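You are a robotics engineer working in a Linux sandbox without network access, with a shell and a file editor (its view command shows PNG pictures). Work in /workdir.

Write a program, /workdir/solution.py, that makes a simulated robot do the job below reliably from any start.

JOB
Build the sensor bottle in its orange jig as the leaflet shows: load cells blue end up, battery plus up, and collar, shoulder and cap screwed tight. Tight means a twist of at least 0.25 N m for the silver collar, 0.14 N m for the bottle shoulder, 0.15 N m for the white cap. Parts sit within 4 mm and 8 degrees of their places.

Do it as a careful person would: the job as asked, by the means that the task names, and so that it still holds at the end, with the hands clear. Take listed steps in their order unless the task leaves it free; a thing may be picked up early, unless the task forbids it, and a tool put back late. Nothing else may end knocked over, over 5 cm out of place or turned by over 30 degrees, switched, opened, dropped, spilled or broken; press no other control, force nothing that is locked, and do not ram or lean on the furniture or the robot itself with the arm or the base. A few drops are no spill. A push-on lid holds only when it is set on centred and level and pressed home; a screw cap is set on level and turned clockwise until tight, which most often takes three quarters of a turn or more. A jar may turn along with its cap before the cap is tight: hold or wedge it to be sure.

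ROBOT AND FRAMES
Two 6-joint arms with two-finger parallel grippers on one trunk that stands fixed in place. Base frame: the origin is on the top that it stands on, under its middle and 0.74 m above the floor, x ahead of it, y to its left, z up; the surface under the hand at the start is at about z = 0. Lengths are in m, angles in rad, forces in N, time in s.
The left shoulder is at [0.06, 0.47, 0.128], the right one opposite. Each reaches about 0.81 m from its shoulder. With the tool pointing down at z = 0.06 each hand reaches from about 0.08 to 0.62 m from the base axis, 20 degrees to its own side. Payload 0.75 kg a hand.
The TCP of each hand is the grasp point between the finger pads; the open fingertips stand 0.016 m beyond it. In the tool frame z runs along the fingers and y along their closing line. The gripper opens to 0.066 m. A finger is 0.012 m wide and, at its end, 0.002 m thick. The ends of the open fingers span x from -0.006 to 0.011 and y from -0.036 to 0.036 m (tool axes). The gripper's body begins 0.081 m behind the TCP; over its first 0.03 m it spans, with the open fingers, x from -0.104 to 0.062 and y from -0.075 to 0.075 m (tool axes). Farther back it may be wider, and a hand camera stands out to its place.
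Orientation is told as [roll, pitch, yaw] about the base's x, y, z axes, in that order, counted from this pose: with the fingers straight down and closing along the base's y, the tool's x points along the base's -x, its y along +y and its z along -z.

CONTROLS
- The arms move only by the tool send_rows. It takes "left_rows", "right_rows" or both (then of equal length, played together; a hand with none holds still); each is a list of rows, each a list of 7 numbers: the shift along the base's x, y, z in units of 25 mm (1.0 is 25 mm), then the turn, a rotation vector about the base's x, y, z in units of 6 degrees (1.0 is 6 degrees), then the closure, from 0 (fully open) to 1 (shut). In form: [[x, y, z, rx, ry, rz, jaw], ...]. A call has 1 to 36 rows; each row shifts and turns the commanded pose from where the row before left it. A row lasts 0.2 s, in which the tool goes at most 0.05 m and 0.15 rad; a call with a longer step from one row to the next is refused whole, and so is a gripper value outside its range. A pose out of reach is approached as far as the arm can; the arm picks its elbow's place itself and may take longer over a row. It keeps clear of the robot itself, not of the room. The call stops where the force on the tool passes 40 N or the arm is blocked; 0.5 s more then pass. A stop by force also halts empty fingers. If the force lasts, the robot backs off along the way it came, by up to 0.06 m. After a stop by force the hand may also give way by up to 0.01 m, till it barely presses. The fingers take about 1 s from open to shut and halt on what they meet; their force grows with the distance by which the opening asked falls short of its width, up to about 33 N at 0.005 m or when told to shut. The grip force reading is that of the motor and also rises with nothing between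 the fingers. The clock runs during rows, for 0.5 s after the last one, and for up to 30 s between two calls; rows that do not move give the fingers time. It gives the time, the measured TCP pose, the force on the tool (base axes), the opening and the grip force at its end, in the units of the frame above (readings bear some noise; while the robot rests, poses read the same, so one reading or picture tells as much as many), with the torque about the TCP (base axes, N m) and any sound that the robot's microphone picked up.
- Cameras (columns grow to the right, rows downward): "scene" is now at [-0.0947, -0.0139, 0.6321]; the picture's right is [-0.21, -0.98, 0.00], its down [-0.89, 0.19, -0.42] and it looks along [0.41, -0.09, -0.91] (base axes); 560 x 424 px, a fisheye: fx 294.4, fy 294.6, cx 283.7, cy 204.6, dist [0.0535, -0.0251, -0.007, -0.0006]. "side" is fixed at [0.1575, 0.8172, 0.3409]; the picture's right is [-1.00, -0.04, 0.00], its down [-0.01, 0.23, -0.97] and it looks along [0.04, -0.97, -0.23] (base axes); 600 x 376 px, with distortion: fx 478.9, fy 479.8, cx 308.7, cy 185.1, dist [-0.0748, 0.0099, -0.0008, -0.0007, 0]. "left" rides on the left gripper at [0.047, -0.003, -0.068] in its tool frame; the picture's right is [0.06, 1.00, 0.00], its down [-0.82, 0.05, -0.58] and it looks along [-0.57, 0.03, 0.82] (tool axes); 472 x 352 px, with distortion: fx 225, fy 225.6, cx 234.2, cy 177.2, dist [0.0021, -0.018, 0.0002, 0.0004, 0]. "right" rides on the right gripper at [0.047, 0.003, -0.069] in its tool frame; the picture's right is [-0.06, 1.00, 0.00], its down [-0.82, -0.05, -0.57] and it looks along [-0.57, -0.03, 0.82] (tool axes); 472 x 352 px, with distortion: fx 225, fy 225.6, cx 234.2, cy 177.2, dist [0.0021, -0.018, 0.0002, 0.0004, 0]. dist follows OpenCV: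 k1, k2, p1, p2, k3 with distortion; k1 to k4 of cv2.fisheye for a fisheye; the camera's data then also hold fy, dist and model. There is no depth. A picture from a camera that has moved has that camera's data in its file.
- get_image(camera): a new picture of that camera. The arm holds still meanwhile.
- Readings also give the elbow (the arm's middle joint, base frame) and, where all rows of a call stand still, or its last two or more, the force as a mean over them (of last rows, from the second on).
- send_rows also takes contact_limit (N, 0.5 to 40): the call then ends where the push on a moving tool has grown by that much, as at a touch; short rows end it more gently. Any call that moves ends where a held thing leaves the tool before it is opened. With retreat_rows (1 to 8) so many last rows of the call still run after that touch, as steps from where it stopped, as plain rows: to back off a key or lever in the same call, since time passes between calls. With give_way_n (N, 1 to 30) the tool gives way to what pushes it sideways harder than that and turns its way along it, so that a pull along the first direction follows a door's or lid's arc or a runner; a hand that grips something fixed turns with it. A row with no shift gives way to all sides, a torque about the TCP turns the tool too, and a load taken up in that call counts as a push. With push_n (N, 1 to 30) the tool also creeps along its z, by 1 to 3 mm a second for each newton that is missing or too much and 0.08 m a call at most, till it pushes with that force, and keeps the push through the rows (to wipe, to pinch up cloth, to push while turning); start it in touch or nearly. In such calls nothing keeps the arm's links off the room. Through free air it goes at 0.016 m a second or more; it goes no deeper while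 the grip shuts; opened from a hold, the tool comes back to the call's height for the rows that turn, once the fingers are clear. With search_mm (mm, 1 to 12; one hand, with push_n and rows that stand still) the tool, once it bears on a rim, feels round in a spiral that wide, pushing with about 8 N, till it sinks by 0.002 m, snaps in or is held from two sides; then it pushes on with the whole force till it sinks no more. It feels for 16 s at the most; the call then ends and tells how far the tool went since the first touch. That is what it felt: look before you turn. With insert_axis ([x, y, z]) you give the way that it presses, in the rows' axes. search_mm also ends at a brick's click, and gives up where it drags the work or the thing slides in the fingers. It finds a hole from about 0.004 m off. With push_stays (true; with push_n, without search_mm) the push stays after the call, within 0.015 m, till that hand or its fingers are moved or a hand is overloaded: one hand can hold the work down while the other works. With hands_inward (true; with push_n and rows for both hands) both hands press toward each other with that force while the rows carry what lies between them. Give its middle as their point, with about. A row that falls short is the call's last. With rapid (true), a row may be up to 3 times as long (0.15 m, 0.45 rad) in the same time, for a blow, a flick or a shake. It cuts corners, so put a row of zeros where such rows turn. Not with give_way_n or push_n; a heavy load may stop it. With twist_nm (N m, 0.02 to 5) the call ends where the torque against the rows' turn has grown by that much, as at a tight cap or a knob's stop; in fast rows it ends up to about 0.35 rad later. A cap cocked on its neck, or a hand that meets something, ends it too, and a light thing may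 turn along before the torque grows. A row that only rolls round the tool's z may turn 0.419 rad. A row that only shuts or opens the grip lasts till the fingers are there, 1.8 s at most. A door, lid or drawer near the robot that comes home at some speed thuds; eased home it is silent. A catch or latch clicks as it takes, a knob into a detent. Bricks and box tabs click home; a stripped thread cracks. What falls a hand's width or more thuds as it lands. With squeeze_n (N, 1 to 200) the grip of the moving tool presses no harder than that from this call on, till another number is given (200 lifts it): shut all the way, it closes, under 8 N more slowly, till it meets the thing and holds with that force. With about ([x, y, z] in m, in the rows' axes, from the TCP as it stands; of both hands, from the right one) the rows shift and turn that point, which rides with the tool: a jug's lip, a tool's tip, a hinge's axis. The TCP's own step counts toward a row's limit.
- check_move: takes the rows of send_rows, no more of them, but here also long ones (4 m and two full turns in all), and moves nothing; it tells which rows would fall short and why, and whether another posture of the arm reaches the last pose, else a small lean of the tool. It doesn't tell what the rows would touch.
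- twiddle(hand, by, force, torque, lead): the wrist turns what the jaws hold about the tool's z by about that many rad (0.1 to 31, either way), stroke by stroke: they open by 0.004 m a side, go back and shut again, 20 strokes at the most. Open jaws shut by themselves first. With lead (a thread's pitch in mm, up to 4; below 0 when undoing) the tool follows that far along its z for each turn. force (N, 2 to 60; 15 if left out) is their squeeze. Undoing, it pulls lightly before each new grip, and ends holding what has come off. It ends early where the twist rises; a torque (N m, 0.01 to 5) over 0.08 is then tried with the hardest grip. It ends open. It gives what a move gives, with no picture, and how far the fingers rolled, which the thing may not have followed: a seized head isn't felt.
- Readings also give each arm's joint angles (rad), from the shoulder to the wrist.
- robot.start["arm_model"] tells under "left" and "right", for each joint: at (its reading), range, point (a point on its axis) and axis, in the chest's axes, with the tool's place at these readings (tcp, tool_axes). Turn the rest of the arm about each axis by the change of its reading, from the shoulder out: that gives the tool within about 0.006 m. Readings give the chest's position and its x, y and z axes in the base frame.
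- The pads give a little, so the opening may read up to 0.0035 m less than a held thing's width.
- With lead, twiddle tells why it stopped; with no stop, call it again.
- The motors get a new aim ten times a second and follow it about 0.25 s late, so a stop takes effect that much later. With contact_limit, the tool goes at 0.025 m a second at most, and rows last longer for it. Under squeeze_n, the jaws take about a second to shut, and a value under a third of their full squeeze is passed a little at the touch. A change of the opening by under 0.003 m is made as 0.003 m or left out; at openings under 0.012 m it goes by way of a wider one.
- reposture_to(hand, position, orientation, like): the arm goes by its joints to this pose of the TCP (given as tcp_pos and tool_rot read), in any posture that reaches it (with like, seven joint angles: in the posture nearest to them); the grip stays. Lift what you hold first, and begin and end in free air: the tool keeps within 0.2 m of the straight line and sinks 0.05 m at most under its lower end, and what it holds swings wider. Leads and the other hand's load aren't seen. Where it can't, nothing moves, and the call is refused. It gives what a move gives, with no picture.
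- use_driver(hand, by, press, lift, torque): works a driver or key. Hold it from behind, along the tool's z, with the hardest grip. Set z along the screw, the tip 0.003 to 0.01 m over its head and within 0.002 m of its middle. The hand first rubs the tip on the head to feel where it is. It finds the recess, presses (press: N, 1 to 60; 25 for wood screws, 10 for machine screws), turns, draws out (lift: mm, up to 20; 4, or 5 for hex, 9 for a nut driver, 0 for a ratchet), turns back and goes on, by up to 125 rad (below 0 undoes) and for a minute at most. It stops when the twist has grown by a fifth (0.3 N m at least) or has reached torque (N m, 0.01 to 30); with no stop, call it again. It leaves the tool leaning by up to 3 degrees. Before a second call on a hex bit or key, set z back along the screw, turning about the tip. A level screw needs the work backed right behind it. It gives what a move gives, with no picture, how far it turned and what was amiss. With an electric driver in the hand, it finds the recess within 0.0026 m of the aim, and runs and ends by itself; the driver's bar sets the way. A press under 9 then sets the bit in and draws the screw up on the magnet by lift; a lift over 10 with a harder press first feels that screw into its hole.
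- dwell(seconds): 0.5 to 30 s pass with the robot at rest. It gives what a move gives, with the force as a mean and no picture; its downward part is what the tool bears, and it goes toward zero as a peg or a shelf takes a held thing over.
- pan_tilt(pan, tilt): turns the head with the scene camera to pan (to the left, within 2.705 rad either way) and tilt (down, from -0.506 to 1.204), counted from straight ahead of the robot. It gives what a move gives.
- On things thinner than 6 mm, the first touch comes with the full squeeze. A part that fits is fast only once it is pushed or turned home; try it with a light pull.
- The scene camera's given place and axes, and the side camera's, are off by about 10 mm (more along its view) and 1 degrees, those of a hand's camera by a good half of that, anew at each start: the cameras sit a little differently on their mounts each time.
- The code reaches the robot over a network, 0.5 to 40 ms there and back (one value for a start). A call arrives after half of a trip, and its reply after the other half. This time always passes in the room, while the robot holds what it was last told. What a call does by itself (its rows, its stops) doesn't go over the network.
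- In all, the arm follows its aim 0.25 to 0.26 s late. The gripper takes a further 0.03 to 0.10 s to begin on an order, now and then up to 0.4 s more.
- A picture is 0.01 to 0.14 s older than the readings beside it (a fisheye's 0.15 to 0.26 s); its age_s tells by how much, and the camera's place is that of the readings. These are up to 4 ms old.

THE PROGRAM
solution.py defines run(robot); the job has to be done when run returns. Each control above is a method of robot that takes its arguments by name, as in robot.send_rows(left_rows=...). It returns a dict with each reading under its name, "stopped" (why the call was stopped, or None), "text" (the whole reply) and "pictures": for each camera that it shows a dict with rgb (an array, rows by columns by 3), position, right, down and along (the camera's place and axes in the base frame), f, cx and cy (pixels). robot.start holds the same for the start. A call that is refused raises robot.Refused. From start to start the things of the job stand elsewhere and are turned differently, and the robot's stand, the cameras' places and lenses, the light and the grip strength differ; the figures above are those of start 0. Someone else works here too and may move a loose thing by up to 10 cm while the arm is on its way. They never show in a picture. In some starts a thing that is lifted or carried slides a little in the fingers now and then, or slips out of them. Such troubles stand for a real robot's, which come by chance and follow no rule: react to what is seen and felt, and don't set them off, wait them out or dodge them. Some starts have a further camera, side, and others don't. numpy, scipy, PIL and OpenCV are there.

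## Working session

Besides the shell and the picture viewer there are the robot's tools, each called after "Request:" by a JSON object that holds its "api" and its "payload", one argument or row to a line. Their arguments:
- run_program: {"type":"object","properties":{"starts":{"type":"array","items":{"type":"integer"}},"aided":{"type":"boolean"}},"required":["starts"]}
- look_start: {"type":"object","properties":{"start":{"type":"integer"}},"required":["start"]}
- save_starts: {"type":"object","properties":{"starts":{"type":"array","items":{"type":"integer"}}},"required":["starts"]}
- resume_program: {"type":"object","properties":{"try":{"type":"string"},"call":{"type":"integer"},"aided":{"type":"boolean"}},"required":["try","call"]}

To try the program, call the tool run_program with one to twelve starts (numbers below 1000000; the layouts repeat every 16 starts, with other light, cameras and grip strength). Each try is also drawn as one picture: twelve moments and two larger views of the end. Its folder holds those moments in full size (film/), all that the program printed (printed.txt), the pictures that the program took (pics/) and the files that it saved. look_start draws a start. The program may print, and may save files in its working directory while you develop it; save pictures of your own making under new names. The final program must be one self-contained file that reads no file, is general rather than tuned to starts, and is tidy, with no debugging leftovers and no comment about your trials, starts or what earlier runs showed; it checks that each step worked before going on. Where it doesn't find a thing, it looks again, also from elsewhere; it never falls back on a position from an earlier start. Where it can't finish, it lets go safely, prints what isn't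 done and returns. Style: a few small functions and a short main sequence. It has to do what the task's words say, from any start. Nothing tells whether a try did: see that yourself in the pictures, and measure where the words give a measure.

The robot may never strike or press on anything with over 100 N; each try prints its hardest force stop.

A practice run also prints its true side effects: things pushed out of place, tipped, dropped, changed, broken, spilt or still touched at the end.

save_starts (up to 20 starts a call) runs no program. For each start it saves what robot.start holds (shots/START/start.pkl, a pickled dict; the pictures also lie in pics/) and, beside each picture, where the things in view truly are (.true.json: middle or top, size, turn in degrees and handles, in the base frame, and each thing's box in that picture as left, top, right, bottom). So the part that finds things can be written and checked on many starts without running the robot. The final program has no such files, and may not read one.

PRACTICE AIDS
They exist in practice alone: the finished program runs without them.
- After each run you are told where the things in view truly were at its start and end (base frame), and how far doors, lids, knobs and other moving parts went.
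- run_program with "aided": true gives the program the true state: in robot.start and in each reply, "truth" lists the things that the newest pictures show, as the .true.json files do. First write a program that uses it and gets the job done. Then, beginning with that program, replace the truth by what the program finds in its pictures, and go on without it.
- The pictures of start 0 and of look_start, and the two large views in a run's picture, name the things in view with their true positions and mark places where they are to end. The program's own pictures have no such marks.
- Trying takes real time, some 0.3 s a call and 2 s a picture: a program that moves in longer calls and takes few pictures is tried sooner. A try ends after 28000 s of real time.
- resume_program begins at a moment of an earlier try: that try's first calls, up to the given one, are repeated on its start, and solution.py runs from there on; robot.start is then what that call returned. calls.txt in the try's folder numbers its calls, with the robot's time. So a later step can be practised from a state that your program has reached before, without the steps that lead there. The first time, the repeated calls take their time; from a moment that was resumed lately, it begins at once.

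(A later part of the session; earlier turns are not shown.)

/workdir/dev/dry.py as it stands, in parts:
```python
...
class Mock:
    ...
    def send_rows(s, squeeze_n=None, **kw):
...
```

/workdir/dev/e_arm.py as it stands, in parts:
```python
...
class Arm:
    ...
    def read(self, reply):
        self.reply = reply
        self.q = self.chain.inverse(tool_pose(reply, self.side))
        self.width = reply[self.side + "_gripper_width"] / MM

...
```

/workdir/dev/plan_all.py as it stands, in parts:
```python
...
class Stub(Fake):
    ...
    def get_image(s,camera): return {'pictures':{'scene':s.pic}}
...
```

```bash
cd /workdir/runs; for r in 049_start{75,76,77,78,79,80,81,82,83,84,85} 048_start{36,44,50,73} 053_start106 053_start107; do echo "== $r"; grep -E "stroke collar|TIGHT collar|PLACED collar|UNDO collar" $r/log.txt | tail -4 | cut -c1-330; done
```

```text
== 049_start75
 666 stroke collar [10 10 11 11 13 11 11 12 10 12  8 11 11 15 11 12 11 14 13 10 11  9 12 15 10 11 11 11 11 12 14 10  9] [253.  -20.3 122.5] [251.7 -22.5 149.4]
 718 stroke collar [14  9 13 14 11 12 10 17 13 13 15 12 12 14 12 13 12 16 15 16 13 14 11 15 15 14 11 14 11 12 14 12  9 12] [253.1 -20.6 120.6] [251.1 -22.8 145.1]
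 754 stroke collar [15 11 12 10 12 11 11 13 13 12 15 12  9 13 24 31 44 55 70] [252.8 -20.6 118.7] [251.2 -21.7 147.1]
 760 TIGHT collar turns 3.04 [([0.255, -0.02, 0.132], 71.0, 0)] [([0.255, -0.02, 0.066], -91.0, 0)]
== 049_start76
 653 stroke collar [11 13 11  9 15 13 12 10 13 10 10 10 10 11 12 12 13 12 12 14 10  9 13 11 10 15 13 15 15 11 16 14 14] [252.7  30.3 121. ] [252.7  31.1 147. ]
 709 stroke collar [13 13  9 14 14 14  8  7  7  9 11 11  9 13 10 12 12 11 15  8 12 13 14 11 12 11 13 17 13  9 13 10  9 13] [253.1  30.7 119.3] [252.   31.2 144.4]
 754 stroke collar [ 7 10 12 11 11 12  7 15 14  7 12 13  7 14 23 31 43 25 63] [253.   30.3 117.6] [252.6  33.3 144.3]
 761 TIGHT collar turns 3.04 [([0.255, 0.03, 0.132], -162.0, 0)] [([0.255, 0.03, 0.066], -91.0, 0)]
== 049_start77
 631 stroke collar [15 14 15 12 15 13 14 15 16 10 16 17 14 15 16 13 14 14 16 14 18 13 18 13 19 14 13 15 11 13 12 15 15] [253.8 -18.6 121.4] [254.1 -17.6 147.9]
 682 stroke collar [15 16 20 14 13 12 17 13 16 15 13 14 11 15 15 14 17 14 15 17 13 14 16 16 11 18 13 16 14 12 15 14 16 19] [253.8 -18.8 119.7] [252.8 -18.1 146.5]
 728 stroke collar [14 15 17 12 12 17 18 14 14 15 13 11 13 12 13 16 13 14 15 14 13 13 16 16 12 16 13 45 52 60] [253.7 -19.  118.2] [254.5 -17.8 146.5]
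 737 TIGHT collar turns 3.39 [([0.255, -0.02, 0.133], 71.0, 0)] [([0.255, -0.02, 0.066], -91.0, 0)]
== 049_start78
 649 stroke collar [10 10 11 10 11 11 15 17 13 14 10 13 13  9 13  9 12 10 12 11 11 13  9 14 12  7 12 11 10 11 11  8 13  9] [154.2 -18.9 121. ] [154.2 -18.8 145.1]
 700 stroke collar [10 11 16 13 12 14 13 11  9 13  8  9  8  7 13  8 13 12 16 10 10  8 11 10 15 10 10 10 12 15 12  7 16] [154.1 -19.  119.3] [154.5 -16.1 145.6]
 735 stroke collar [12 12 12 13 11  9 11 13 12 12 11 15 13 12 17 22 36 34 60] [154.  -19.2 117.4] [154.4 -16.9 145.7]
 741 TIGHT collar turns 3.05 [([0.155, -0.02, 0.132], -136.0, 0)] [([0.155, -0.02, 0.066], -91.0, 0)]
== 049_start79
 693 stroke collar [15 12 10 13 13 14 12 13 14 12 12 14 13 14 14 11  9 16 16 12 11 14 14 14 10 12 13 13 12 10 17 16 14] [203.3  29.5 121.2] [203.1  25.1 148.5]
 743 stroke collar [14 11 12 10 14  9 14 11 12 15 17 13 15 14 13 14 16 14 17 14 16 13 15 15 14 15 12 15 12 15 15 15 15] [203.6  29.6 119.6] [203.3  28.9 146.7]
 779 stroke collar [12 16 10 14 15 13 13 14 12 16 11 14 11 15 15 11 28 37 45 52 60] [203.5  29.9 117.5] [203.   29.9 144.8]
 785 TIGHT collar turns 3.10 [([0.205, 0.03, 0.132], -7.0, 0)] [([0.205, 0.03, 0.066], -91.0, 0)]
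== 049_start80
 639 stroke collar [15 12 11  9 12 14 15 10 17 10 10  8 15 11 13 11 14 14 12 11 13 15 12 17 13 15 14 12 11 15 11 15 12 12  8] [252.4 -20.8 120.9] [250.1 -23.  148.3]
 689 stroke collar [14 10 15 10  8  9 13 12 12 13 13 12 13 11 12 12 10  9  9  9 13 16 12  8 14  9 10  9  9 10 10 13  9] [252.6 -20.8 119.2] [250.4 -22.2 146.7]
 724 stroke collar [12 12 14  8 10 12 10 12 13 16 11 13 12 10 24 20 30 40 45 54] [252.4 -20.9 117.3] [251.1 -21.9 145.5]
 730 TIGHT collar turns 3.07 [([0.255, -0.02, 0.132], 59.0, 0)] [([0.255, -0.02, 0.066], -90.0, 0)]
== 049_start81
 630 stroke collar [13 14 13 16 15 16 13 16 14 15 16 11 13 14 13 18 14 14 14 14 13 13 13 13 12 12 11 15 14 13 16 13 15] [252.7 -21.2 121.1] [251.8 -24.3 148. ]
 678 stroke collar [12 17 15 13 12 15 12 11 17 18 16 15 16 17 13 17 15 13 13 15 14 15 12 15 11 13 15 12 10 15  8 16 13] [253.1 -21.  119.4] [250.3 -23.4 146.4]
 716 stroke collar [17 16 15 17 15 16 15 14 12 18 16 14 12 13 13 18 17 18 41 29 25 22 71] [253.  -21.1 117.6] [252.2 -22.5 145.7]
 722 TIGHT collar turns 3.15 [([0.255, -0.02, 0.132], 118.0, 0)] [([0.255, -0.02, 0.066], -91.0, 0)]
== 049_start82
 658 stroke collar [ 8 13 10 12  8  8 15 12 13 16 10 15 17 16 12 12 13 14 16 14 14 10 12 10 12 15 17 14 13 12 12 13 13] [254.2  80.4 120.9] [251.9  82.  144.3]
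 712 stroke collar [16 14 11 15 18 12 15 10 15 15 15 18 15 16 15 17 15 11 18 21 16 17 14 17 14 15 15 15 18 17 13 12 16 17] [253.5  80.9 118.9] [253.   82.2 145.3]
 757 stroke collar [13 13 10 17 12 16 13 15 12 17 14 12 11 17 22 19 53 41 56 57] [253.6  80.5 117.4] [253.1  81.1 143.7]
 763 TIGHT collar turns 3.08 [([0.255, 0.08, 0.132], 10.0, 0)] [([0.255, 0.08, 0.066], -91.0, 0)]
== 049_start83
 724 stroke collar [14 14 13 12 14  8 18 11 14 17  9 14 13 14 12 12 14 15 11 11 17 11 16 17 13 17 19 11 10 13 13 17 15 11] [ 303.  -119.9  121. ] [ 303.2 -120.4  145.5]
 778 stroke collar [15 14 10 15 15 16 15 17 17 16 17 19 15 12 11 11 13 11 13 15 11 12 13  7 15 16 11 13 16 11 15 14 10] [ 302.9 -120.   119.9] [ 302.  -121.1  145.8]
 833 stroke collar [13 10 14 14 15 13 14 12 19 17 13 11 14  9 11 19 16 28 29 29 33 24 14 16 25 19 21 15 18 25 29 21 25 18 28 21 74] [ 302.8 -119.8  117.5] [ 302.8 -121.   144.6]
 839 TIGHT collar turns 3.34 [([0.305, -0.12, 0.132], 10.0, 0)] [([0.305, -0.12, 0.066], -91.0, 0)]
== 049_start84
 682 stroke collar [14 10 10 10 11 14 13 15 10 13 11 11 11 11 14 11 11 13 11 11 11 11  7 12 10 12 11 12 11 10 15 13 10] [302.9 -70.5 121.5] [301.5 -71.5 147.6]
 735 stroke collar [10 11 13 13 15 13 14 12 14 10  9 13 12 11 12 14 11 11 10 11 14 10 14 15 13 13 12 13 12 13 11 11  9] [303.  -70.1 119.7] [302.6 -71.4 146.1]
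 797 stroke collar [17 14 11 13 10 11 18 15 12 12 11  9 10  8  9 17 21 26 24 30 38 34 34 22 14 14 18 13 19 17 15 19 14 17 14 21 21 18 17 70] [303.1 -70.1 117.6] [303.6 -71.2 143. ]
 804 TIGHT collar turns 3.33 [([0.305, -0.07, 0.132], -142.0, 0)] [([0.305, -0.07, 0.066], -91.0, 0)]
== 049_start85
 682 stroke collar [13 12 11 15 15 11  9 12  8 14 10 12 12 13 10 11 14 16 13 11 14 15 12 11 12 11 14 10 14 12 14 12 14] [253.3 -69.9 121. ] [253.4 -71.3 144.6]
 731 stroke collar [ 7 15 13 12 10 13 15 12 11 11 15 12  9 12 16 12 11 14 12 15  9 14 12 12 13 13 16 14 17 16 16 12 14 14] [253.  -69.9 120.6] [252.8 -71.5 145.9]
 783 stroke collar [ 9 12 11  9 15 13 14 13 11 11 12 17 11 12 13 15 30 23 18 17 16 12 10 14 18 23 21 14 19 19 14 18 68] [253.4 -70.  119.7] [250.9 -69.  145.1]
 789 TIGHT collar turns 3.36 [([0.255, -0.07, 0.132], -73.0, 0)] [([0.255, -0.07, 0.066], -91.0, 0)]
== 048_start36
 671 stroke collar [12 16 12 11 10  7 10 12 11 17  9 13 12 10 11 13 10  8 14 12 14 11 12 14 11 11 10  9 11 12 14 12 12 13] [302.5 -70.1 121.2] [301.9 -71.6 147.5]
 724 stroke collar [12 10 15 12 14 11 13 11 12 11 15  8 14 13 12 13 12 12 15 10  8 14 11 12 12 14 13 10 15 13 12  9 12] [302.7 -69.9 119.5] [303.1 -70.9 145.3]
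 788 stroke collar [11 10 14 10 15 11 13 15 11 13 12 16 11 13 25 20 28 32 27 33 42 39 15 18 15 19 17 11 13 24 21 23 21 21 23 27 23 36 45 56] [302.7 -70.1 117.7] [303.4 -72.3 144. ]
 794 TIGHT collar turns 3.31 [([0.305, -0.07, 0.132], -149.0, 0)] [([0.305, -0.07, 0.066], -91.0, 0)]
== 048_start44
1101 stroke collar [14 15 13 12 12 13 13 13 12 11 12 12 12 13 13 13 13 10 10 10 11 13 12  9  8 10 15 14 15 10 14  8 10] [253.9  30.4 121.2] [252.6  33.7 148.5]
1156 stroke collar [17 13 14 12 12 14 11 12 12 12 15 12 14 12 11 12  8 11 10  8 12 15 17 10 12 12 14 11 14 11 11 11  9  6] [253.7  30.6 119.5] [252.5  32.7 145.7]
1191 stroke collar [16 15  6 13 12 10 13 13 12 11 11  9 14 14 20 24  6 49 36 62] [253.5  30.4 117.9] [252.3  32.8 145.1]
1198 TIGHT collar turns 3.08 [([0.255, 0.03, 0.132], -179.0, 0)] [([0.255, 0.03, 0.066], -91.0, 0)]
== 048_start50
 634 stroke collar [13 14 13 12 16 13 11 13 10 11 13 14 16 13 11 15 13 16 12 14 15 12 14 10 10 19 17 14 10 12 14 13 14] [253.6  80.5 120.7] [253.2  81.4 146.3]
 690 stroke collar [13 13 12 12 13 10 17 12 14 15 15 16 16 13 15 14 15 12 13 12 16 17 14 20 15 15 18 13 14 15 13 10  9 11] [253.8  81.  118.6] [253.6  81.7 143.9]
 746 stroke collar [ 8 10 13 12 10  8 12 14 14  9 14 15 11 15 15 35 20 32 39 40 38 39 40 22 15 17 13 22 20 22 20 13 21 19 13 18 73] [253.7  80.6 117.1] [255.4  81.6 141.5]
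 752 TIGHT collar turns 3.35 [([0.255, 0.08, 0.132], 11.0, 0)] [([0.255, 0.08, 0.066], -91.0, 0)]
== 048_start73
 632 stroke collar [13 10 10 10 15 12 17 15 13 13 15 14 12 13 13 11 15 16 11 14 11 14 12 13 16 11 16 11 10 18 10 17 14] [202.9 -20.9 121.2] [203.2 -22.4 147.6]
 685 stroke collar [14 17 10 11 10 12 12 13 14 15 14 14 13 15 13 13 17 15  6 11 15 13 13 12 13 12 15 11 12 11 15 16 12] [203.1 -20.  119.2] [203.1 -21.1 144.8]
 725 stroke collar [13 11 15 12 17 14 13 17 17 16 15 19 17 12 13 23 33 41 53 63] [202.8 -20.6 117. ] [201.  -21.9 145. ]
 732 TIGHT collar turns 3.04 [([0.205, -0.02, 0.132], 178.0, 0)] [([0.205, -0.02, 0.066], -91.0, 0)]
== 053_start106
 677 stroke collar [14 12 12 14 15 14 15 11 11 14 13 13 13 15 15 14 14 11 18 14 11 15 15 17 17 12 15 12 14 11 13 12 14] [303.5  30.2 119.8] [302.2  31.9 145.1]
 709 stroke collar [14 10 10 17 15 16 13 15 13 14 14 13 15 13 32 45 64] [302.9  30.9 117.8] [303.2  32.6 144.9]
 715 TIGHT collar turns 3.04 [([0.305, 0.03, 0.132], 159.0, 0)] [([0.305, 0.03, 0.066], -91.0, 0)]
 762 UNDO collar [-14 -49 -28 -36 -26 -20 -18 -13 -15 -17 -17 -13 -17 -16 -14 -13 -13 -17 -16 -12 -15 -14 -10 -15 -17 -10 -14 -15 -10 -13 -13 -13 -15 -12 -15 -12]
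== 053_start107
 771 stroke collar [10 12 10 12 11 16  9 13 10 13 10  9 11 13 11 14 14 10 11  9 11 14  8 14 12  8  9  7 11 13  9 14 10] [252.6 -21.  120.8] [251.5 -24.7 147.7]
 808 stroke collar [13 10 13 10 11 14 10  9 10 12 12 11 13 15 15 33 45 55] [253.  -21.1 119.1] [251.6 -21.3 146.3]
 814 TIGHT collar turns 3.05 [([0.255, -0.02, 0.132], 74.0, 0)] [([0.255, -0.02, 0.066], -90.0, 0)]
 861 UNDO collar [-17 -14 -20 -15 -15 -15  -7 -13  -9 -14 -14 -12  -8 -12 -12 -13 -16  -9 -12 -13 -13 -10 -17 -16 -12 -13 -10 -11  -7 -10 -12 -15  -9 -15 -12 -10]
```

```bash
cd /workdir/dev; cat c_shapes.py | head -110; grep -n "collar" g_grips.py; ls ../start0/pics; cat ../start0/pics/000_scene.true.json 2>/dev/null | head -c 3000
```

```text
# ---------------------------------------------------------------- shapes (in millimetres)

def lathe(profile, stuff, at=(0, 0), steps=48):
    """Faces of a turned shape.  The profile's (radius, height) points run up its outside."""
    angles = np.linspace(0, 2 * np.pi, steps + 1)
    rings = [np.c_[at[0] + r * np.cos(angles), at[1] + r * np.sin(angles), np.full(steps + 1, z)]
             for r, z in profile]
    stuff = [stuff] * len(profile) if isinstance(stuff, str) else stuff
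    return [([a[i], a[i + 1], b[i + 1], b[i]], m)
            for a, b, m in zip(rings, rings[1:], stuff) for i in range(steps)]


def loft(lower, upper, stuff):
    """Faces of the solid between two convex outlines, both anticlockwise from above."""
    n = len(lower)
    walls = [[lower[i], lower[(i + 1) % n], upper[(i + 1) % n], upper[i]] for i in range(n)]
    return [(face, stuff) for face in walls + [lower[::-1], upper]]


def rectangle(x, y, z, length, width):
    return [(x + a * length / 2, y + b * width / 2, z) for a, b in ((-1, -1), (1, -1), (1, 1), (-1, 1))]


def block(x, y, length, width, bottom, top, stuff):
    return loft(rectangle(x, y, bottom, length, width), rectangle(x, y, top, length, width), stuff)


def placed(faces, T):
    return [(apply(T, face), stuff) for face, stuff in faces]


def finger_section(width, z):
    """A finger's outline at this depth of the tool's frame."""
    x0, x1, y0, y1 = np.array([-1.6, 8.4, -0.1, 1.4]) + np.array([-15.8, 8.1, 4.4, 18.9]) * (16 - z) / 42
    return rectangle((x0 + x1) / 2, (width + y0 + y1) / 2, z, x1 - x0, y1 - y0)


def finger_faces(width):
    return mirrored(loft(finger_section(width, -26), finger_section(width, 16), "finger"))


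def knuckle_faces(width):
    """Roughly what else of the hand blocks its camera's view."""
    root = loft(finger_section(width, -44), finger_section(width, -26), "blind")
    return mirrored(root + block(0, width / 2 + 21, 44, 28, -62, -39.5, "blind"))


def mirrored(faces):
    return faces + [([(x, -y, z) for x, y, z in face[::-1]], stuff) for face, stuff in faces]


def pad_faces():
    """A curved black shell on a white spine, whose foot is the tab that goes into the slot."""
    def arc(radius, angle, z):
        return radius * np.cos(angle) - PAD_RADIUS, radius * np.sin(angle), z
    angles, faces = np.linspace(-40, 40, 11) * DEG, block(0, 0, 3.5, 16, 0, 90.05, "white")
    for a, b in zip(angles, angles[1:]):
        stave = loft(*([arc(26.9, a, z), arc(31, a, z), arc(31, b, z), arc(26.9, b, z)]
                       for z in (14.8, 90)), "black")
        faces += [stave[i] for i in (1, 3, 4, 5) + (0,) * bool(a == angles[0]) + (2,) * bool(b == angles[-1])]
    return faces


def slot_faces(cell, pad, top):
    """The openings for a cell and a pad at these points."""
    return [(rectangle(*cell, top + 0.02, 8.8, 12.8), "hole"), (rectangle(*pad, top + 0.02, 4.3, 16.8), "hole")]


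def frame_faces():
    """The green base with its eight slots, and the tube."""
    faces = lathe([(0, 17.5), (31, 17.5), (31, BASE_TOP), (0, BASE_TOP)], "green")
    faces += lathe([(10.5, BASE_TOP), (10.5, TUBE_TOP), (7.4, TUBE_TOP), (7.4, 100), (0, 100)],
                   ["metal", "metal", "hole", "hole"])
    slots = slot_faces((CELL_RADIUS, 0), (PAD_RADIUS, 0), BASE_TOP)
    return faces + [face for turn in QUARTERS for face in placed(slots, turn)]


def rack_faces():
    faces = block(0, 0, 115.7, 229.5, 0, 6, "white")
    for y in RACK_ROWS:
        faces += block(-30, y, 16.8, 20.8, 6, 18.3, "white") + block(28.3, y, 18.5, 30.8, 6, 18.3, "white")
        faces += slot_faces((-30, y), (28.3, y), 18.3)
    return faces


BASE_TOP, TUBE_TOP, CELL_RADIUS, PAD_RADIUS = 42, 126, 16.65, 25.3
RACK_ROWS = (-82.5, -27.5, 27.5, 82.5)
QUARTERS = [pose(turn=Z * k * 90 * DEG) for k in range(4)]
SHAPES = {
    "jig": block(0, 0, 100.3, 100.3, 0, 5, "orange"),
    "frame": frame_faces(),
    "rack": rack_faces(),
    "stand": block(0, 0, 44, 44, 0, 5, "white") + lathe([(12.2, 5), (12.2, 25), (8.7, 25), (8.7, 5)], "white"),
    "weight": lathe([(0, 0), (7, 0), (7, 111), (0, 111)], "brass"),
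    "cell": block(0, 0, 8, 12, 0, 54.4, "metal") + block(0, 0, 8, 12, 54.4, 64, "blue"),
    "pad": pad_faces(),
    "collar": lathe([(0, 0), (30.8, 0), (30.8, 5), (25, 5), (25, 29), (22.7, 29), (22.7, 24), (0, 24)],
                    "metal"),
    "board": lathe([(0, 0), (22.3, 0), (22.3, 1.8), (15.3, 1.8), (15.3, 13), (12.7, 13), (12.7, 2), (0, 2)],
                   "purple"),
    "battery": lathe([(0, 0), (12.1, 0), (12.1, 21), (9.7, 21), (0, 21)], ["yellow"] * 3 + ["metal"]),
    "shoulder": lathe([(0, 25), (28, 25), (28, 0), (30.8, 0), (30.8, 29.5), (17.4, 58.2), (12.9, 58.2),
                       (12.9, 79), (0, 79)], "green"),
    "ring": lathe([(14.3, 0), (21.2, 0), (21.2, 8.5), (14.3, 8.5), (14.3, 0)], "teal"),
    "cap": lathe([(0, 0), (16.8, 0), (16.8, 16.7), (0, 16.7)], "white"),
}
33:    "collar": [*grips(50, 66, 20, [(0, 1, 8), (15, 3, 8), (30, 3, 8), (45, 3, 8)])],
000_left.json
000_left.png
000_right.json
000_right.png
000_scene.json
000_scene.png
000_side.json
000_side.png
```

```bash
cd /workdir/runs; for r in 049_start{75,76,77,78,79,80,81,82,83,84,85} 048_start{36,44,50,73} 053_start106 053_start107; do python3 - $r <<'E'
import sys,re
L=open(sys.argv[1]+"/log.txt").read().splitlines()
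out=[sys.argv[1]]
for k in ("collar","shoulder","cap"):
    p=[l for l in L if "PLACED "+k in l]; t=[l for l in L if "TIGHT "+k in l]
    if not p or not t: continue
    f=lambda l: re.findall(r"\[\((\[.*?\]), (\S+), (\S+)\)\]",l)
    P,T=f(p[-1]),f(t[-1])
    turns=float(t[-1].split("turns")[1].split()[0])
    try: out.append("%s y0 %s y1 %s d %4.0f felt %4.0f |"%(k,P[0][1],T[0][1],(float(P[0][1])-float(T[0][1])+90)%360-90,(turns*360+90)%360-90))
    except Exception as e: out.append(k+" ?")
print(*out)
E
done
```

```text
049_start75 collar y0 -62.0 y1 71.0 d  227 felt   14 | shoulder y0 -4.0 y1 81.0 d  -85 felt    0 | cap y0 -9.0 y1 85.0 d  266 felt   58 |
049_start76 collar y0 67.0 y1 -162.0 d  229 felt   14 | shoulder y0 168.0 y1 -105.0 d  -87 felt    4 | cap y0 174.0 y1 -99.0 d  -87 felt   32 |
049_start77 collar y0 -67.0 y1 71.0 d  222 felt  140 | shoulder y0 114.0 y1 -155.0 d  269 felt   18 | cap y0 85.0 y1 178.0 d  267 felt   14 |
049_start78 collar y0 93.0 y1 -136.0 d  229 felt   18 | shoulder y0 -82.0 y1 3.0 d  -85 felt   -7 | cap y0 -130.0 y1 -38.0 d  268 felt   18 |
049_start79 collar y0 -139.0 y1 -7.0 d  228 felt   36 | shoulder y0 -43.0 y1 50.0 d  267 felt    0 | cap y0 -112.0 y1 -26.0 d  -86 felt   18 |
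049_start80 collar y0 -69.0 y1 59.0 d  232 felt   25 | shoulder y0 171.0 y1 -103.0 d  -86 felt   -4 | cap y0 -173.0 y1 -83.0 d  -90 felt   14 |
049_start81 collar y0 -16.0 y1 118.0 d  226 felt   54 | shoulder y0 -26.0 y1 61.0 d  -87 felt    4 | cap y0 -106.0 y1 -21.0 d  -85 felt   25 |
049_start82 collar y0 -117.0 y1 10.0 d  233 felt   29 | shoulder y0 166.0 y1 -103.0 d  269 felt    4 | cap y0 98.0 y1 -175.0 d  -87 felt   11 |
049_start83 collar y0 -130.0 y1 10.0 d  220 felt  122 | shoulder y0 -45.0 y1 39.0 d  -84 felt   14 | cap y0 162.0 y1 -108.0 d  -90 felt   11 |
049_start84 collar y0 84.0 y1 -142.0 d  226 felt  119 | shoulder y0 -67.0 y1 22.0 d  -89 felt    4 | cap y0 -173.0 y1 -86.0 d  -87 felt   11 |
049_start85 collar y0 157.0 y1 -73.0 d  230 felt  130 | shoulder y0 -27.0 y1 58.0 d  -85 felt   -7 | cap y0 29.0 y1 115.0 d  -86 felt   14 |
048_start36 collar y0 84.0 y1 -149.0 d  233 felt  112 | shoulder y0 -51.0 y1 38.0 d  -89 felt    4 | cap y0 -175.0 y1 -86.0 d  -89 felt   11 |
048_start44 collar y0 53.0 y1 -179.0 d  232 felt   29 | shoulder y0 -132.0 y1 -42.0 d  -90 felt   29 | cap y0 175.0 y1 -97.0 d  -88 felt   11 |
048_start50 collar y0 -118.0 y1 11.0 d  231 felt  126 | shoulder y0 -9.0 y1 85.0 d  266 felt    0 | cap y0 94.0 y1 177.0 d  -83 felt   14 |
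048_start73 collar y0 42.0 y1 178.0 d  224 felt   14 | shoulder y0 103.0 y1 -175.0 d  -82 felt    4 | cap y0 -121.0 y1 -32.0 d  -89 felt   11 |
053_start106 collar y0 29.0 y1 159.0 d  230 felt   14 | shoulder y0 -19.0 y1 65.0 d  -84 felt   -7 | cap y0 -163.0 y1 -77.0 d  -86 felt   11 |
053_start107 collar y0 -66.0 y1 74.0 d  220 felt   18 | shoulder y0 45.0 y1 137.0 d  268 felt    7 | cap y0 -19.0 y1 70.0 d  -89 felt   11 |
```

```bash
cd /workdir; ls shots/0 shots/0/pics 2>/dev/null; python3 -c "
import json,glob
f=glob.glob('shots/0/pics/*scene.true.json')[0]
d=json.load(open(f))
for t in (d['things'] if isinstance(d,dict) else d): print({k:v for k,v in t.items() if k!='box'})
" | cut -c1-260; ls runs/053_start107 runs/056_start107 runs/055_start107 runs/054_start107
```

```text
shots/0:
pics
start.pkl

shots/0/pics:
000_left.json
000_left.png
000_left.true.json
000_right.json
000_right.png
000_right.true.json
000_scene.json
000_scene.png
000_scene.true.json
000_side.json
000_side.png
000_side.true.json
{'name': 'load cell', 'centre': [0.225, 0.277, 0.038], 'size': [0.008, 0.012, 0.064], 'yaw': 0.0, 'tilt': 0, 'foot_top_z': [0.006, 0.07]}
{'name': 'black grip pad', 'centre': [0.281, 0.277, 0.051], 'size': [0.011, 0.04, 0.09], 'yaw': 180.0, 'tilt': 3, 'foot_top_z': [0.006, 0.096]}
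{'name': 'load cell', 'centre': [0.225, 0.222, 0.038], 'size': [0.008, 0.012, 0.064], 'yaw': 0.0, 'tilt': 0, 'foot_top_z': [0.006, 0.07]}
{'name': 'black grip pad', 'centre': [0.281, 0.222, 0.051], 'size': [0.011, 0.04, 0.09], 'yaw': 180.0, 'tilt': 3, 'foot_top_z': [0.006, 0.096]}
{'name': 'load cell', 'centre': [0.225, 0.167, 0.038], 'size': [0.008, 0.012, 0.064], 'yaw': 0.0, 'tilt': 0, 'foot_top_z': [0.006, 0.07]}
{'name': 'black grip pad', 'centre': [0.281, 0.167, 0.051], 'size': [0.011, 0.04, 0.09], 'yaw': 180.0, 'tilt': 3, 'foot_top_z': [0.006, 0.096]}
{'name': 'load cell', 'centre': [0.225, 0.112, 0.038], 'size': [0.008, 0.012, 0.064], 'yaw': 0.0, 'tilt': 0, 'foot_top_z': [0.006, 0.07]}
{'name': 'black grip pad', 'centre': [0.281, 0.112, 0.051], 'size': [0.011, 0.04, 0.09], 'yaw': 180.0, 'tilt': 3, 'foot_top_z': [0.006, 0.096]}
{'name': 'brass weight', 'centre': [0.32, -0.125, 0.062], 'size': [0.014, 0.014, 0.111], 'yaw': -90.0, 'tilt': 0, 'foot_top_z': [0.006, 0.117]}
{'name': 'purple sensor board', 'centre': [0.304, -0.31, 0.007], 'size': [0.044, 0.044, 0.013], 'yaw': -175.0, 'tilt': 0, 'foot_top_z': [0.0, 0.013]}
{'name': 'yellow battery', 'centre': [0.205, -0.256, 0.011], 'size': [0.024, 0.024, 0.021], 'yaw': 74.0, 'tilt': 0, 'foot_top_z': [0.0, 0.021]}
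{'name': 'teal light ring', 'centre': [0.118, -0.112, 0.005], 'size': [0.042, 0.042, 0.009], 'yaw': 55.0, 'tilt': 0, 'foot_top_z': [0.0, 0.009]}
{'name': 'silver collar', 'centre': [0.147, 0.007, 0.015], 'size': [0.062, 0.06, 0.029], 'yaw': 7.0, 'tilt': 0, 'foot_top_z': [0.0, 0.029]}
{'name': 'bottle shoulder', 'centre': [0.362, -0.014, 0.025], 'size': [0.062, 0.062, 0.079], 'yaw': 66.0, 'tilt': 109, 'foot_top_z': [-0.018, 0.069]}
{'name': 'white cap', 'centre': [0.192, -0.125, 0.009], 'size': [0.034, 0.033, 0.017], 'yaw': -129.0, 'tilt': 0, 'foot_top_z': [0.0, 0.017]}
{'name': 'bottle frame', 'centre': [0.255, -0.02, 0.066], 'size': [0.062, 0.062, 0.12], 'yaw': -90.0, 'tilt': 0, 'foot_top_z': [0.006, 0.126]}
runs/053_start107:
calls.txt
film
film.png
log.txt
ov
pics
printed.txt
solution.py
state_1019.pkl
state_1077.pkl
state_1439.pkl
state_147.pkl
state_1494.pkl
state_1746.pkl
state_190.pkl
state_238.pkl
state_296.pkl
state_32.pkl
state_352.pkl
state_424.pkl
state_511.pkl
state_565.pkl
state_902.pkl
state_96.pkl

runs/054_start107:
calls.txt
film
film.png
pics
printed.txt
solution.py

runs/055_start107:
calls.txt
film
film.png
pics
printed.txt
solution.py

runs/056_start107:
calls.txt
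film
film.png
pics
printed.txt
solution.py
```

```bash
cd /workdir/runs; ls 049_start83 049_start83/film; ls 049_start83/pics | tail -5; cat 049_start83/printed.txt | head; tail -3 049_start83/calls.txt | cut -c1-300; f=$(ls 049_start83/pics/*.json | tail -1); head -c 600 $f; tail -5 049_start83/log.txt | cut -c1-300
```

```text
049_start83:
calls.txt
film
film.png
log.txt
ov
pics
printed.txt
solution.py
state_1235.pkl
state_1287.pkl
state_1483.pkl
state_206.pkl
state_261.pkl
state_28.pkl
state_298.pkl
state_360.pkl
state_399.pkl
state_460.pkl
state_520.pkl
state_564.pkl
state_839.pkl
state_88.pkl
state_902.pkl
state_954.pkl

049_start83/film:
00_0s.png
01_62s.png
02_121s.png
03_181s.png
04_288s.png
05_451s.png
06_676s.png
07_881s.png
08_1030s.png
09_1200s.png
10_1408s.png
11_1668s.png
962_right.png
973_right.json
973_right.png
975_right.json
975_right.png
1483 1661.6 s send_rows
1484 1662.7 s send_rows
1485 1667.5 s send_rows
{"position": [0.261, -0.1395, 0.2611], "right": [-0.4113, 0.9096, 0.0587], "down": [0.7499, 0.301, 0.5891], "along": [0.5183, 0.2864, -0.8059], "f": 225.0, "cx": 234.2, "cy": 177.2, "fy": 225.6, "dist": [0.0021, -0.018, 0.0002, 0.0004, 0], "model": "radial", "age_s": 0.107}1462 lowered [[-0.4  0.1 -0.7] mm [ 0.3 -0.3 -0.3] deg]
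1463 gripped 32.60
1477 stroke cap [10 14  9 12 11 12  9 12  8 11 26 40 37] [ 303.3 -119.7  192.4] [ 302.3 -120.9  211.7]
1483 TIGHT cap turns 2.03 [([0.305, -0.121, 0.199], -108.0, 0)] [([0.305, -0.12, 0.066], -90.0, 0)]
1483 === checkpoint cap real 2497 s
```

```bash
cd /workdir/runs; grep -nE "^ *(78[0-9]|79[0-9]|8[0-3][0-9]) " 049_start83/log.txt | grep -v step | cut -c1-200; cat 056_start107/solution.py | tail -30; cat 056_start107/printed.txt | head -20
```

```text
535: 787 spot collar [[-0.3 -0.7 -0.6] mm [ 0.1 -0.5  0. ] deg] 0.79/331
543: 794 lowered [[ 0.8  0.  -0.5] mm [-0.2  0.2 -0.3] deg]
544: 795 gripped 50.60
545: 833 stroke collar [13 10 14 14 15 13 14 12 19 17 13 11 14  9 11 19 16 28 29 29 33 24 14 16 25 19 21 15 18 25 29 21 25 18 28 21 74] [ 302.8 -119.8  117.5] [ 302.8 -121.   144.6]
546: 839 TIGHT collar turns 3.34 [([0.305, -0.12, 0.132], 10.0, 0)] [([0.305, -0.12, 0.066], -91.0, 0)]
547: 839 === checkpoint collar real 1329 s
def run(robot):
    s = robot.start
    print({k: s[k] for k in s if k.startswith("right_")})
    r = robot.get_image(camera="right")
    T = r["truth"]; T = T["things"] if isinstance(T, dict) else T
    print([(t["name"], t.get("yaw"), t["centre"]) for t in T if "collar" in t["name"] or "frame" in t["name"]])
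{'right_tcp_pos': [0.2532, -0.0135, 0.1427], 'right_tool_rot': [-0.021, -0.023, 1.184], 'right_force': [2.1, 4.6, 3.6], 'right_mean force': [0.91, 0.79, 2.63], 'right_wrist_torque': [-0.05, 0.11, 0.08], 'right_gripper_width': 0.0508, 'right_finger_force': 26.0, 'right_joint angles': [1.178, 0.483, 0.0, 1.168, -0.021, 1.47, -0.003], 'right_elbow': [0.133, -0.2928, 0.3661]}
[('silver collar', -78.0, [0.255, -0.02, 0.131]), ('bottle frame', -91.0, [0.255, -0.02, 0.066])]
```

```bash
cd /workdir; cat > solution.py <<'E'
import numpy as np
def run(robot):
    s = robot.start
    side = max(("left", "right"), key=lambda h: s[h + "_finger_force"])
    def show(tag, r):
        p = robot.get_image(camera=side)
        T = p["truth"]; T = T["things"] if isinstance(T, dict) else T
        print(tag, "q6 %.0f" % np.degrees(r[side + "_joint angles"][6]), "tw", r[side + "_wrist_torque"], "F", r[side + "_force"], "w", r[side + "_gripper_width"], r[side + "_finger_force"],
              [(t.get("yaw"), t["centre"], t["tilt"]) for t in T if "collar" in t["name"] or "frame" in t["name"]], [l for l in r["text"].splitlines() if "ound" in l or "heard" in l])
    show("start", s)
    for i in range(30):
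        r = robot.send_rows(**{side + "_rows": [[0, 0, 0, 0, 0, -1.0, 1]]})
        show(i, r)
E
sed -n 808,816p runs/049_start83/calls.txt
```

```text
808 933.1 s send_rows
809 934.0 s send_rows
810 934.9 s send_rows
811 935.9 s send_rows
812 936.8 s send_rows
813 937.5 s send_rows
814 938.5 s send_rows
815 939.2 s send_rows
816 939.9 s send_rows
```

Request:
{"api": "resume_program", "payload": {
  "try": "049_start83",
  "call": 809,
  "aided": true
}}

```text
start 83: the program ran to its end; ended at 958 s after 61 calls; force stops 0; side effects: sb collar is still touched; picture: runs/057_start83/film.png
truly, at the start (base frame, m): load cell middle [0.275, 0.178, 0.038], turned 0.0 degrees; black grip pad middle [0.331, 0.177, 0.051], turned 180.0 degrees; load cell middle [0.275, 0.123, 0.038], turned 0.0 degrees; black grip pad middle [0.331, 0.122, 0.051], turned 180.0 degrees; load cell middle [0.275, 0.068, 0.038], turned 0.0 degrees; black grip pad middle [0.331, 0.067, 0.051], turned 180.0 degrees; load cell middle [0.275, 0.013, 0.038], turned 0.0 degrees; black grip pad middle [0.331, 0.012, 0.051], turned 180.0 degrees; brass weight middle [0.37, -0.225, 0.062], turned -90.0 degrees; purple sensor board middle [0.154, -0.132, 0.007], turned -48.0 degrees; yellow battery middle [0.431, -0.204, 0.011], turned -153.0 degrees; teal light ring middle [0.254, -0.551, 0.005], turned -116.0 degrees; silver collar middle [0.425, -0.053, 0.015], turned -146.0 degrees; bottle shoulder middle [0.263, -0.436, 0.025], turned -138.0 degrees; white cap middle [0.272, -0.231, 0.009], turned 132.0 degrees; bottle frame middle [0.305, -0.12, 0.066], turned -90.0 degrees
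truly, at the end (base frame, m): load cell middle [0.311, -0.113, 0.065], turned -90.0 degrees; black grip pad middle [0.286, -0.132, 0.079], turned 180.0 degrees; load cell middle [0.295, -0.129, 0.064], turned 1.0 degrees; black grip pad middle [0.312, -0.106, 0.08], turned 90.0 degrees; load cell middle [0.311, -0.146, 0.059], turned 90.0 degrees; black grip pad middle [0.312, -0.157, 0.071], turned -91.0 degrees; load cell middle [0.328, -0.129, 0.06], turned 1.0 degrees; black grip pad middle [0.337, -0.131, 0.073], turned 1.0 degrees; brass weight middle [0.313, -0.133, 0.085], turned -56.0 degrees; purple sensor board middle [0.154, -0.132, 0.007], turned -48.0 degrees; yellow battery middle [0.431, -0.204, 0.011], turned -153.0 degrees; teal light ring middle [0.254, -0.551, 0.005], turned -116.0 degrees; silver collar middle [0.319, -0.142, 0.134], turned -171.0 degrees; bottle shoulder middle [0.263, -0.436, 0.025], turned -138.0 degrees; white cap middle [0.272, -0.231, 0.009], turned 132.0 degrees; bottle frame middle [0.311, -0.13, 0.07], turned -90.0 degrees
truly, parts that move: oscilloscope scale knob turns from 0 (shut) to 270 (open) degrees: 0 at the start, 0 to 0 on the way, 0 at the end
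2, 0.3] w 0.0499 31.1 [(-162.0, [0.305, -0.118, 0.132], 1), (-91.0, [0.305, -0.119, 0.066], 1)] []
13 q6 48 tw [0.47, 0.09, 0.43] F [-4.4, -4.5, -1.0] w 0.0499 31.3 [(-163.0, [0.305, -0.118, 0.132], 1), (-91.0, [0.305, -0.119, 0.066], 1)] []
14 q6 54 tw [0.21, 0.07, 0.48] F [-3.5, -3.8, 0.1] w 0.0496 30.4 [(-165.0, [0.305, -0.118, 0.132], 1), (-91.0, [0.305, -0.119, 0.066], 1)] []
15 q6 61 tw [0.29, 0.01, 0.24] F [-2.9, -3.2, 0.5] w 0.049 27.8 [(-166.0, [0.307, -0.119, 0.132], 1), (-91.0, [0.306, -0.12, 0.066], 1)] []
16 q6 67 tw [0.34, 0.06, 0.24] F [-4.6, -4.9, -0.4] w 0.0486 27.5 [(-169.0, [0.307, -0.12, 0.132], 1), (-91.0, [0.306, -0.12, 0.066], 1)] []
17 q6 73 tw [0.34, 0.06, 0.38] F [-4.7, -5.5, -0.1] w 0.0486 26.1 [(-174.0, [0.308, -0.12, 0.132], 1), (-91.0, [0.306, -0.12, 0.066], 1)] []
18 q6 79 tw [0.36, -0.09, 0.54] F [-4.7, -5.1, -0.2] w 0.0483 32.6 [(-178.0, [0.308, -0.12, 0.132], 1), (-91.0, [0.306, -0.12, 0.066], 1)] []
19 q6 85 tw [0.32, 0.08, 0.27] F [-4.8, -4.2, -1.2] w 0.0474 29.1 [(179.0, [0.309, -0.122, 0.132], 2), (-91.0, [0.307, -0.121, 0.067], 2)] []
20 q6 92 tw [-0.1, 0.08, -0.01] F [1.3, 3.7, 2.0] w 0.0 25.6 [(-171.0, [0.323, -0.134, 0.134], 11), (-90.0, [0.313, -0.127, 0.07], 11)] []
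21 q6 98 tw [0.11, 0.0, 0.09] F [-0.6, -1.7, -0.4] w 0.0 25.7 [(-171.0, [0.322, -0.135, 0.134], 11), (-90.0, [0.313, -0.127, 0.07], 11)] []
22 q6 104 tw [0.08, 0.03, 0.07] F [-3.6, -6.0, -2.6] w 0.0 25.6 [(-171.0, [0.322, -0.136, 0.134], 11), (-90.0, [0.313, -0.128, 0.07], 11)] []
23 q6 110 tw [0.08, -0.01, 0.07] F [-3.5, -5.3, -1.4] w 0.0 25.8 [(-171.0, [0.321, -0.137, 0.134], 11), (-90.0, [0.313, -0.128, 0.07], 11)] []
24 q6 116 tw [0.13, 0.0, 0.06] F [-4.1, -7.2, -1.8] w 0.0 26.2 [(-171.0, [0.321, -0.137, 0.134], 11), (-90.0, [0.313, -0.128, 0.07], 11)] []
25 q6 122 tw [0.1, 0.04, 0.08] F [-4.9, -6.2, -0.9] w 0.0 26.1 [(-171.0, [0.321, -0.138, 0.134], 11), (-90.0, [0.312, -0.128, 0.07], 11)] []
26 q6 128 tw [0.1, -0.05, 0.06] F [-3.0, -5.2, -2.1] w 0.0 26.0 [(-171.0, [0.321, -0.139, 0.134], 11), (-90.0, [0.312, -0.129, 0.07], 11)] []
27 q6 134 tw [0.06, -0.03, 0.11] F [-4.2, -6.5, -2.4] w 0.0 25.9 [(-171.0, [0.32, -0.14, 0.134], 12), (-90.0, [0.312, -0.13, 0.07], 12)] []
28 q6 140 tw [0.09, -0.05, 0.1] F [-4.0, -5.1, -0.4] w 0.0 25.6 [(-171.0, [0.319, -0.141, 0.134], 12), (-90.0, [0.312, -0.13, 0.07], 12)] []
29 q6 146 tw [0.07, -0.07, 0.1] F [-4.5, -7.3, -1.6] w 0.0 25.7 [(-171.0, [0.319, -0.142, 0.134], 12), (-90.0, [0.311, -0.13, 0.07], 12)] []
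```

```bash
cd /workdir; head -16 runs/057_start83/printed.txt | cut -c1-220
```

```text
start q6 -40 tw [-0.04, -0.09, 0.17] F [-0.4, -0.8, 3.1] w 0.0506 33.6 [(-105.0, [0.305, -0.122, 0.132], 1), (-91.0, [0.305, -0.121, 0.066], 1)] []
0 q6 -33 tw [-0.15, 0.22, 0.16] F [3.6, 5.4, 8.1] w 0.0506 32.8 [(-112.0, [0.305, -0.12, 0.132], 0), (-91.0, [0.305, -0.12, 0.066], 0)] []
1 q6 -27 tw [-0.04, 0.35, 0.12] F [3.4, 5.1, 8.0] w 0.0506 32.7 [(-118.0, [0.304, -0.12, 0.132], 0), (-91.0, [0.305, -0.12, 0.066], 0)] []
2 q6 -21 tw [0.09, 0.34, 0.12] F [3.1, 3.1, 6.1] w 0.0506 32.6 [(-124.0, [0.304, -0.12, 0.132], 0), (-91.0, [0.305, -0.12, 0.066], 0)] []
3 q6 -15 tw [0.22, 0.29, 0.14] F [2.6, 3.2, 6.7] w 0.0506 32.0 [(-130.0, [0.304, -0.12, 0.132], 0), (-91.0, [0.305, -0.12, 0.066], 0)] []
4 q6 -9 tw [0.16, 0.31, 0.17] F [2.1, 2.8, 6.4] w 0.0506 32.8 [(-136.0, [0.304, -0.12, 0.132], 0), (-91.0, [0.305, -0.12, 0.066], 0)] []
5 q6 -2 tw [0.38, 0.21, 0.23] F [1.1, 0.8, 5.3] w 0.0506 32.1 [(-142.0, [0.304, -0.12, 0.132], 1), (-91.0, [0.304, -0.12, 0.066], 1)] []
6 q6 4 tw [0.04, 0.34, 0.38] F [4.2, 4.4, 6.8] w 0.0506 32.8 [(-148.0, [0.304, -0.12, 0.132], 1), (-91.0, [0.304, -0.12, 0.066], 1)] []
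7 q6 10 tw [0.24, 0.36, 0.43] F [3.2, 5.7, 7.5] w 0.0506 33.4 [(-153.0, [0.304, -0.12, 0.132], 1), (-91.0, [0.304, -0.12, 0.066], 1)] []
8 q6 16 tw [0.08, 0.06, 0.62] F [1.4, -1.4, 1.7] w 0.0509 32.9 [(-158.0, [0.303, -0.12, 0.132], 1), (-91.0, [0.304, -0.12, 0.066], 1)] []
9 q6 22 tw [0.08, 0.28, 0.7] F [0.4, -0.3, 1.9] w 0.0512 33.1 [(-159.0, [0.303, -0.119, 0.132], 1), (-91.0, [0.304, -0.12, 0.066], 1)] []
10 q6 30 tw [0.27, 0.28, 0.24] F [-1.8, -1.9, 1.4] w 0.0506 32.3 [(-159.0, [0.305, -0.118, 0.132], 1), (-91.0, [0.305, -0.119, 0.066], 1)] []
11 q6 36 tw [0.3, 0.09, 0.15] F [-3.8, -3.6, 0.9] w 0.0499 31.1 [(-161.0, [0.305, -0.118, 0.132], 1), (-91.0, [0.305, -0.119, 0.066], 1)] []
12 q6 41 tw [0.36, 0.16, 0.56] F [-2.8, -4.2, 0.3] w 0.0499 31.1 [(-162.0, [0.305, -0.118, 0.132], 1), (-91.0, [0.305, -0.119, 0.066], 1)] []
13 q6 48 tw [0.47, 0.09, 0.43] F [-4.4, -4.5, -1.0] w 0.0499 31.3 [(-163.0, [0.305, -0.118, 0.132], 1), (-91.0, [0.305, -0.119, 0.066], 1)] []
14 q6 54 tw [0.21, 0.07, 0.48] F [-3.5, -3.8, 0.1] w 0.0496 30.4 [(-165.0, [0.305, -0.118, 0.132], 1), (-91.0, [0.305, -0.119, 0.066], 1)] []
```

```bash
cd /workdir/dev; cat t11.py; cat t10.py | head -20; ls ../runs/049_start75/*.pkl ../runs/049_start78/*.pkl ../runs/053_start107/*.pkl | tr '\n' ' '; sed -n 1,60p g_grips.py
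```

```text
def run(robot):
    bench = Bench(robot)
    np.set_printoptions(precision=3)
    for arm in bench.arms:
        print(arm.side, "start", arm.q, robot.start[arm.side + "_joint angles"])
        arm.reposture(np.r_[arm.q[0], PARKED[1:]])
        print(arm.reply["clock"], arm.q, arm.lead, arm.reply["stopped"], arm.reply["text"].splitlines()[-1][:200], list(arm.reply["pictures"]))
        arm.follow([PARKED])
        print(arm.q, arm.lead, arm.bias)


def run(robot):
    bench = Bench(robot)
    for arm in bench.arms:
        arm.follow([np.r_[arm.q[0], PARKED[1:]], PARKED])
    rng, out = np.random.default_rng(1), []
    arm = bench.arms[1]
    for width in (40, 58):
        arm.grip(width)
        n = 0
        while n < 400:
            az, lean, side, yaw = rng.uniform(-20, 130) * DEG, rng.uniform(-10, 55) * DEG, rng.uniform(-30, 30) * DEG, rng.uniform(-180, 180) * DEG
            if rng.random() < 0.5: yaw = rng.choice([0, np.pi]) + rng.normal() * 0.2; side *= 0.3
            z = rng.uniform(0.012, 0.06)
            R = pose(turn=Z * az) @ pose(turn=Y * lean) @ pose(turn=X * side) @ pose(turn=Z * yaw) @ pose(turn=TOOL_DOWN)
            out_dir = pose(turn=Z * az)[:3, 0]
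            Ts = [pose(arm.chain.shoulder * [1, 1, 0] + out_dir * r + Z * z) @ R for r in np.arange(0.2, 0.085, -0.004)]
            qs = [arm.chain.inverse(T) for T in Ts]
            if qs[0] is None or qs[0][4] > 2.19 or abs(qs[0][5]) > 2.9: continue
../runs/049_start75/state_1187.pkl ../runs/049_start75/state_1264.pkl ../runs/049_start75/state_142.pkl ../runs/049_start75/state_1454.pkl ../runs/049_start75/state_192.pkl ../runs/049_start75/state_238.pkl ../runs/049_start75/state_291.pkl ../runs/049_start75/state_30.pkl ../runs/049_start75/state_345.pkl ../runs/049_start75/state_401.pkl ../runs/049_start75/state_467.pkl ../runs/049_start75/state_513.pkl ../runs/049_start75/state_760.pkl ../runs/049_start75/state_820.pkl ../runs/049_start75/state_86.pkl ../runs/049_start75/state_881.pkl ../runs/049_start78/state_1108.pkl ../runs/049_start78/state_1167.pkl ../runs/049_start78/state_1361.pkl ../runs/049_start78/state_137.pkl ../runs/049_start78/state_181.pkl ../runs/049_start78/state_231.pkl ../runs/049_start78/state_273.pkl ../runs/049_start78/state_31.pkl ../runs/049_start78/state_320.pkl ../runs/049_start78/state_379.pkl ../runs/049_start78/state_436.pkl ../runs/049_start78/state_499.pkl ../runs/049_start78/state_741.pkl ../runs/049_start78/state_800.pkl ../runs/049_start78/state_860.pkl ../runs/049_start78/state_94.pkl ../runs/053_start107/state_1019.pkl ../runs/053_start107/state_1077.pkl ../runs/053_start107/state_1439.pkl ../runs/053_start107/state_147.pkl ../runs/053_start107/state_1494.pkl ../runs/053_start107/state_1746.pkl ../runs/053_start107/state_190.pkl ../runs/053_start107/state_238.pkl ../runs/053_start107/state_296.pkl ../runs/053_start107/state_32.pkl ../runs/053_start107/state_352.pkl ../runs/053_start107/state_424.pkl ../runs/053_start107/state_511.pkl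 ../runs/053_start107/state_565.pkl ../runs/053_start107/state_902.pkl ../runs/053_start107/state_96.pkl 

# ---------------------------------------------------------------- choosing arms and grips

class Grip:
    """One way to pinch a kind of part.  Its grasps differ only by turns under which the part looks the same."""

    def __init__(self, width, gape, tilt, cost, grasps):
        self.width, self.gape, self.tilt, self.cost, self.grasps = width, gape, tilt, cost, grasps


def grips(width, gape, height, holds, sides=(0,), alike=15, off_axis=0, cost=0):
    """Grips of this width at this height of a part, in millimetres and degrees.

    Each hold is the hand's tilt toward its camera's side and the point of the fingers (x, z) that
    lies on the part's axis; the first hold is preferred.
    """
    for rank, (tilt, x, z) in enumerate(holds):
        hand = pose(Z * height * MM, -Y * tilt * DEG) @ pose(turn=TOOL_DOWN) @ pose(-np.array([x, 0, z]) * MM)
        for side in sides:
            grasps = [pose(X * off_axis * MM, Z * (side + yaw) * DEG) @ hand for yaw in range(0, 360, alike)]
            yield Grip(width, gape, tilt, cost + 0.12 * rank, grasps)


GRIPS = {
    "weight": [*grips(14, 30, 104, [(tilt, 3, 9) for tilt in (10, 0, 20, 30, 40)])],
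    "cell": [*grips(12, 20, 57, [(-4, 8, 11), (-12, 6, 11), (22, 0.5, 11), (30, 1, 11), (-20, 6, 11)], alike=180),
             *grips(12, 20, 57, [(40, 1.5, 11), (-30, 5, 11)], alike=180, cost=0.8),
             *grips(12, 20, 57, [(50, 2, 11)], alike=180, cost=2)],
    "pad": [*grips(7.5, 13, 85, [(tilt, 3, 12.5) for tilt in (15, 20, 10, 5, 0)], (90, 270), 360, 2),
            *grips(7.5, 13, 85, [(tilt, 3, 12.5) for tilt in (-5, 30)], (90, 270), 360, 2, cost=0.9),
            *grips(7.5, 13, 85, [(tilt, 3, 12.5) for tilt in (-10, -25)], (90, 270), 360, 2, cost=2.2)],
    "collar": [*grips(50, 66, 20, [(0, 1, 8), (15, 3, 8), (30, 3, 8), (45, 3, 8)])],
    "board": [*grips(30.6, 39, 10, [(tilt, 3, 12) for tilt in (0, 10, 20, 30, 40)])],
    "battery": [*grips(24.2, 40, 16.5, [(tilt, 3, 13) for tilt in (0, 10, 20, 30, 40)])],
    "shoulder": [*grips(25.8, 42, 70, [(0, 1, 9), (20, 3, 10), (74, 4, 10), (-64, 2, 10), (82, 4, 10), (-74, 2, 10),
                                       (56, 4, 10), (-56, 2, 10), (95, 5, 10), (-95, -1, 10), (109, 7.5, 10)]),
                 *grips(61.6, 66, 16, [(tilt, 3, 10) for tilt in (109, -109, 90, -90, 128, -128, 75, -143)], cost=0.7)],
    "ring": [*grips(42.4, 58, 5, [(tilt, 3, 13.5) for tilt in (0, 10, 20, 30, 40)])],
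    "cap": [*grips(33.6, 50, 9, [(0, 1, 11), (15, 3, 11), (30, 3, 11), (45, 3, 11)])],
}
LYING = pose([-0.0373, 0, 0.0379], Y * 109 * DEG)


class Place:
    """Where a part rests, and on or in what.

    The part has to rise by the depth to come free, and comes and goes by way of the gate.
    It is let go the drop above its rest.  On a thread, it needs the twist to be tight.
    """

    def __init__(self, T, depth=0.025, holder=None, way_out=Z * 0.012, drop=0, thread=(0, 0, 0)):
        self.T, self.depth, self.holder, self.drop = T, depth, holder, drop
        self.twist, self.turns, self.sink = thread
        self.release, self.hover = raised(T, drop), raised(T, depth + 0.008)
        self.gate = pose(way_out) @ self.hover


def best_grasp(space, place, grip):
    """The cost and the grasp with which the arm is best at ease at this place."""
```

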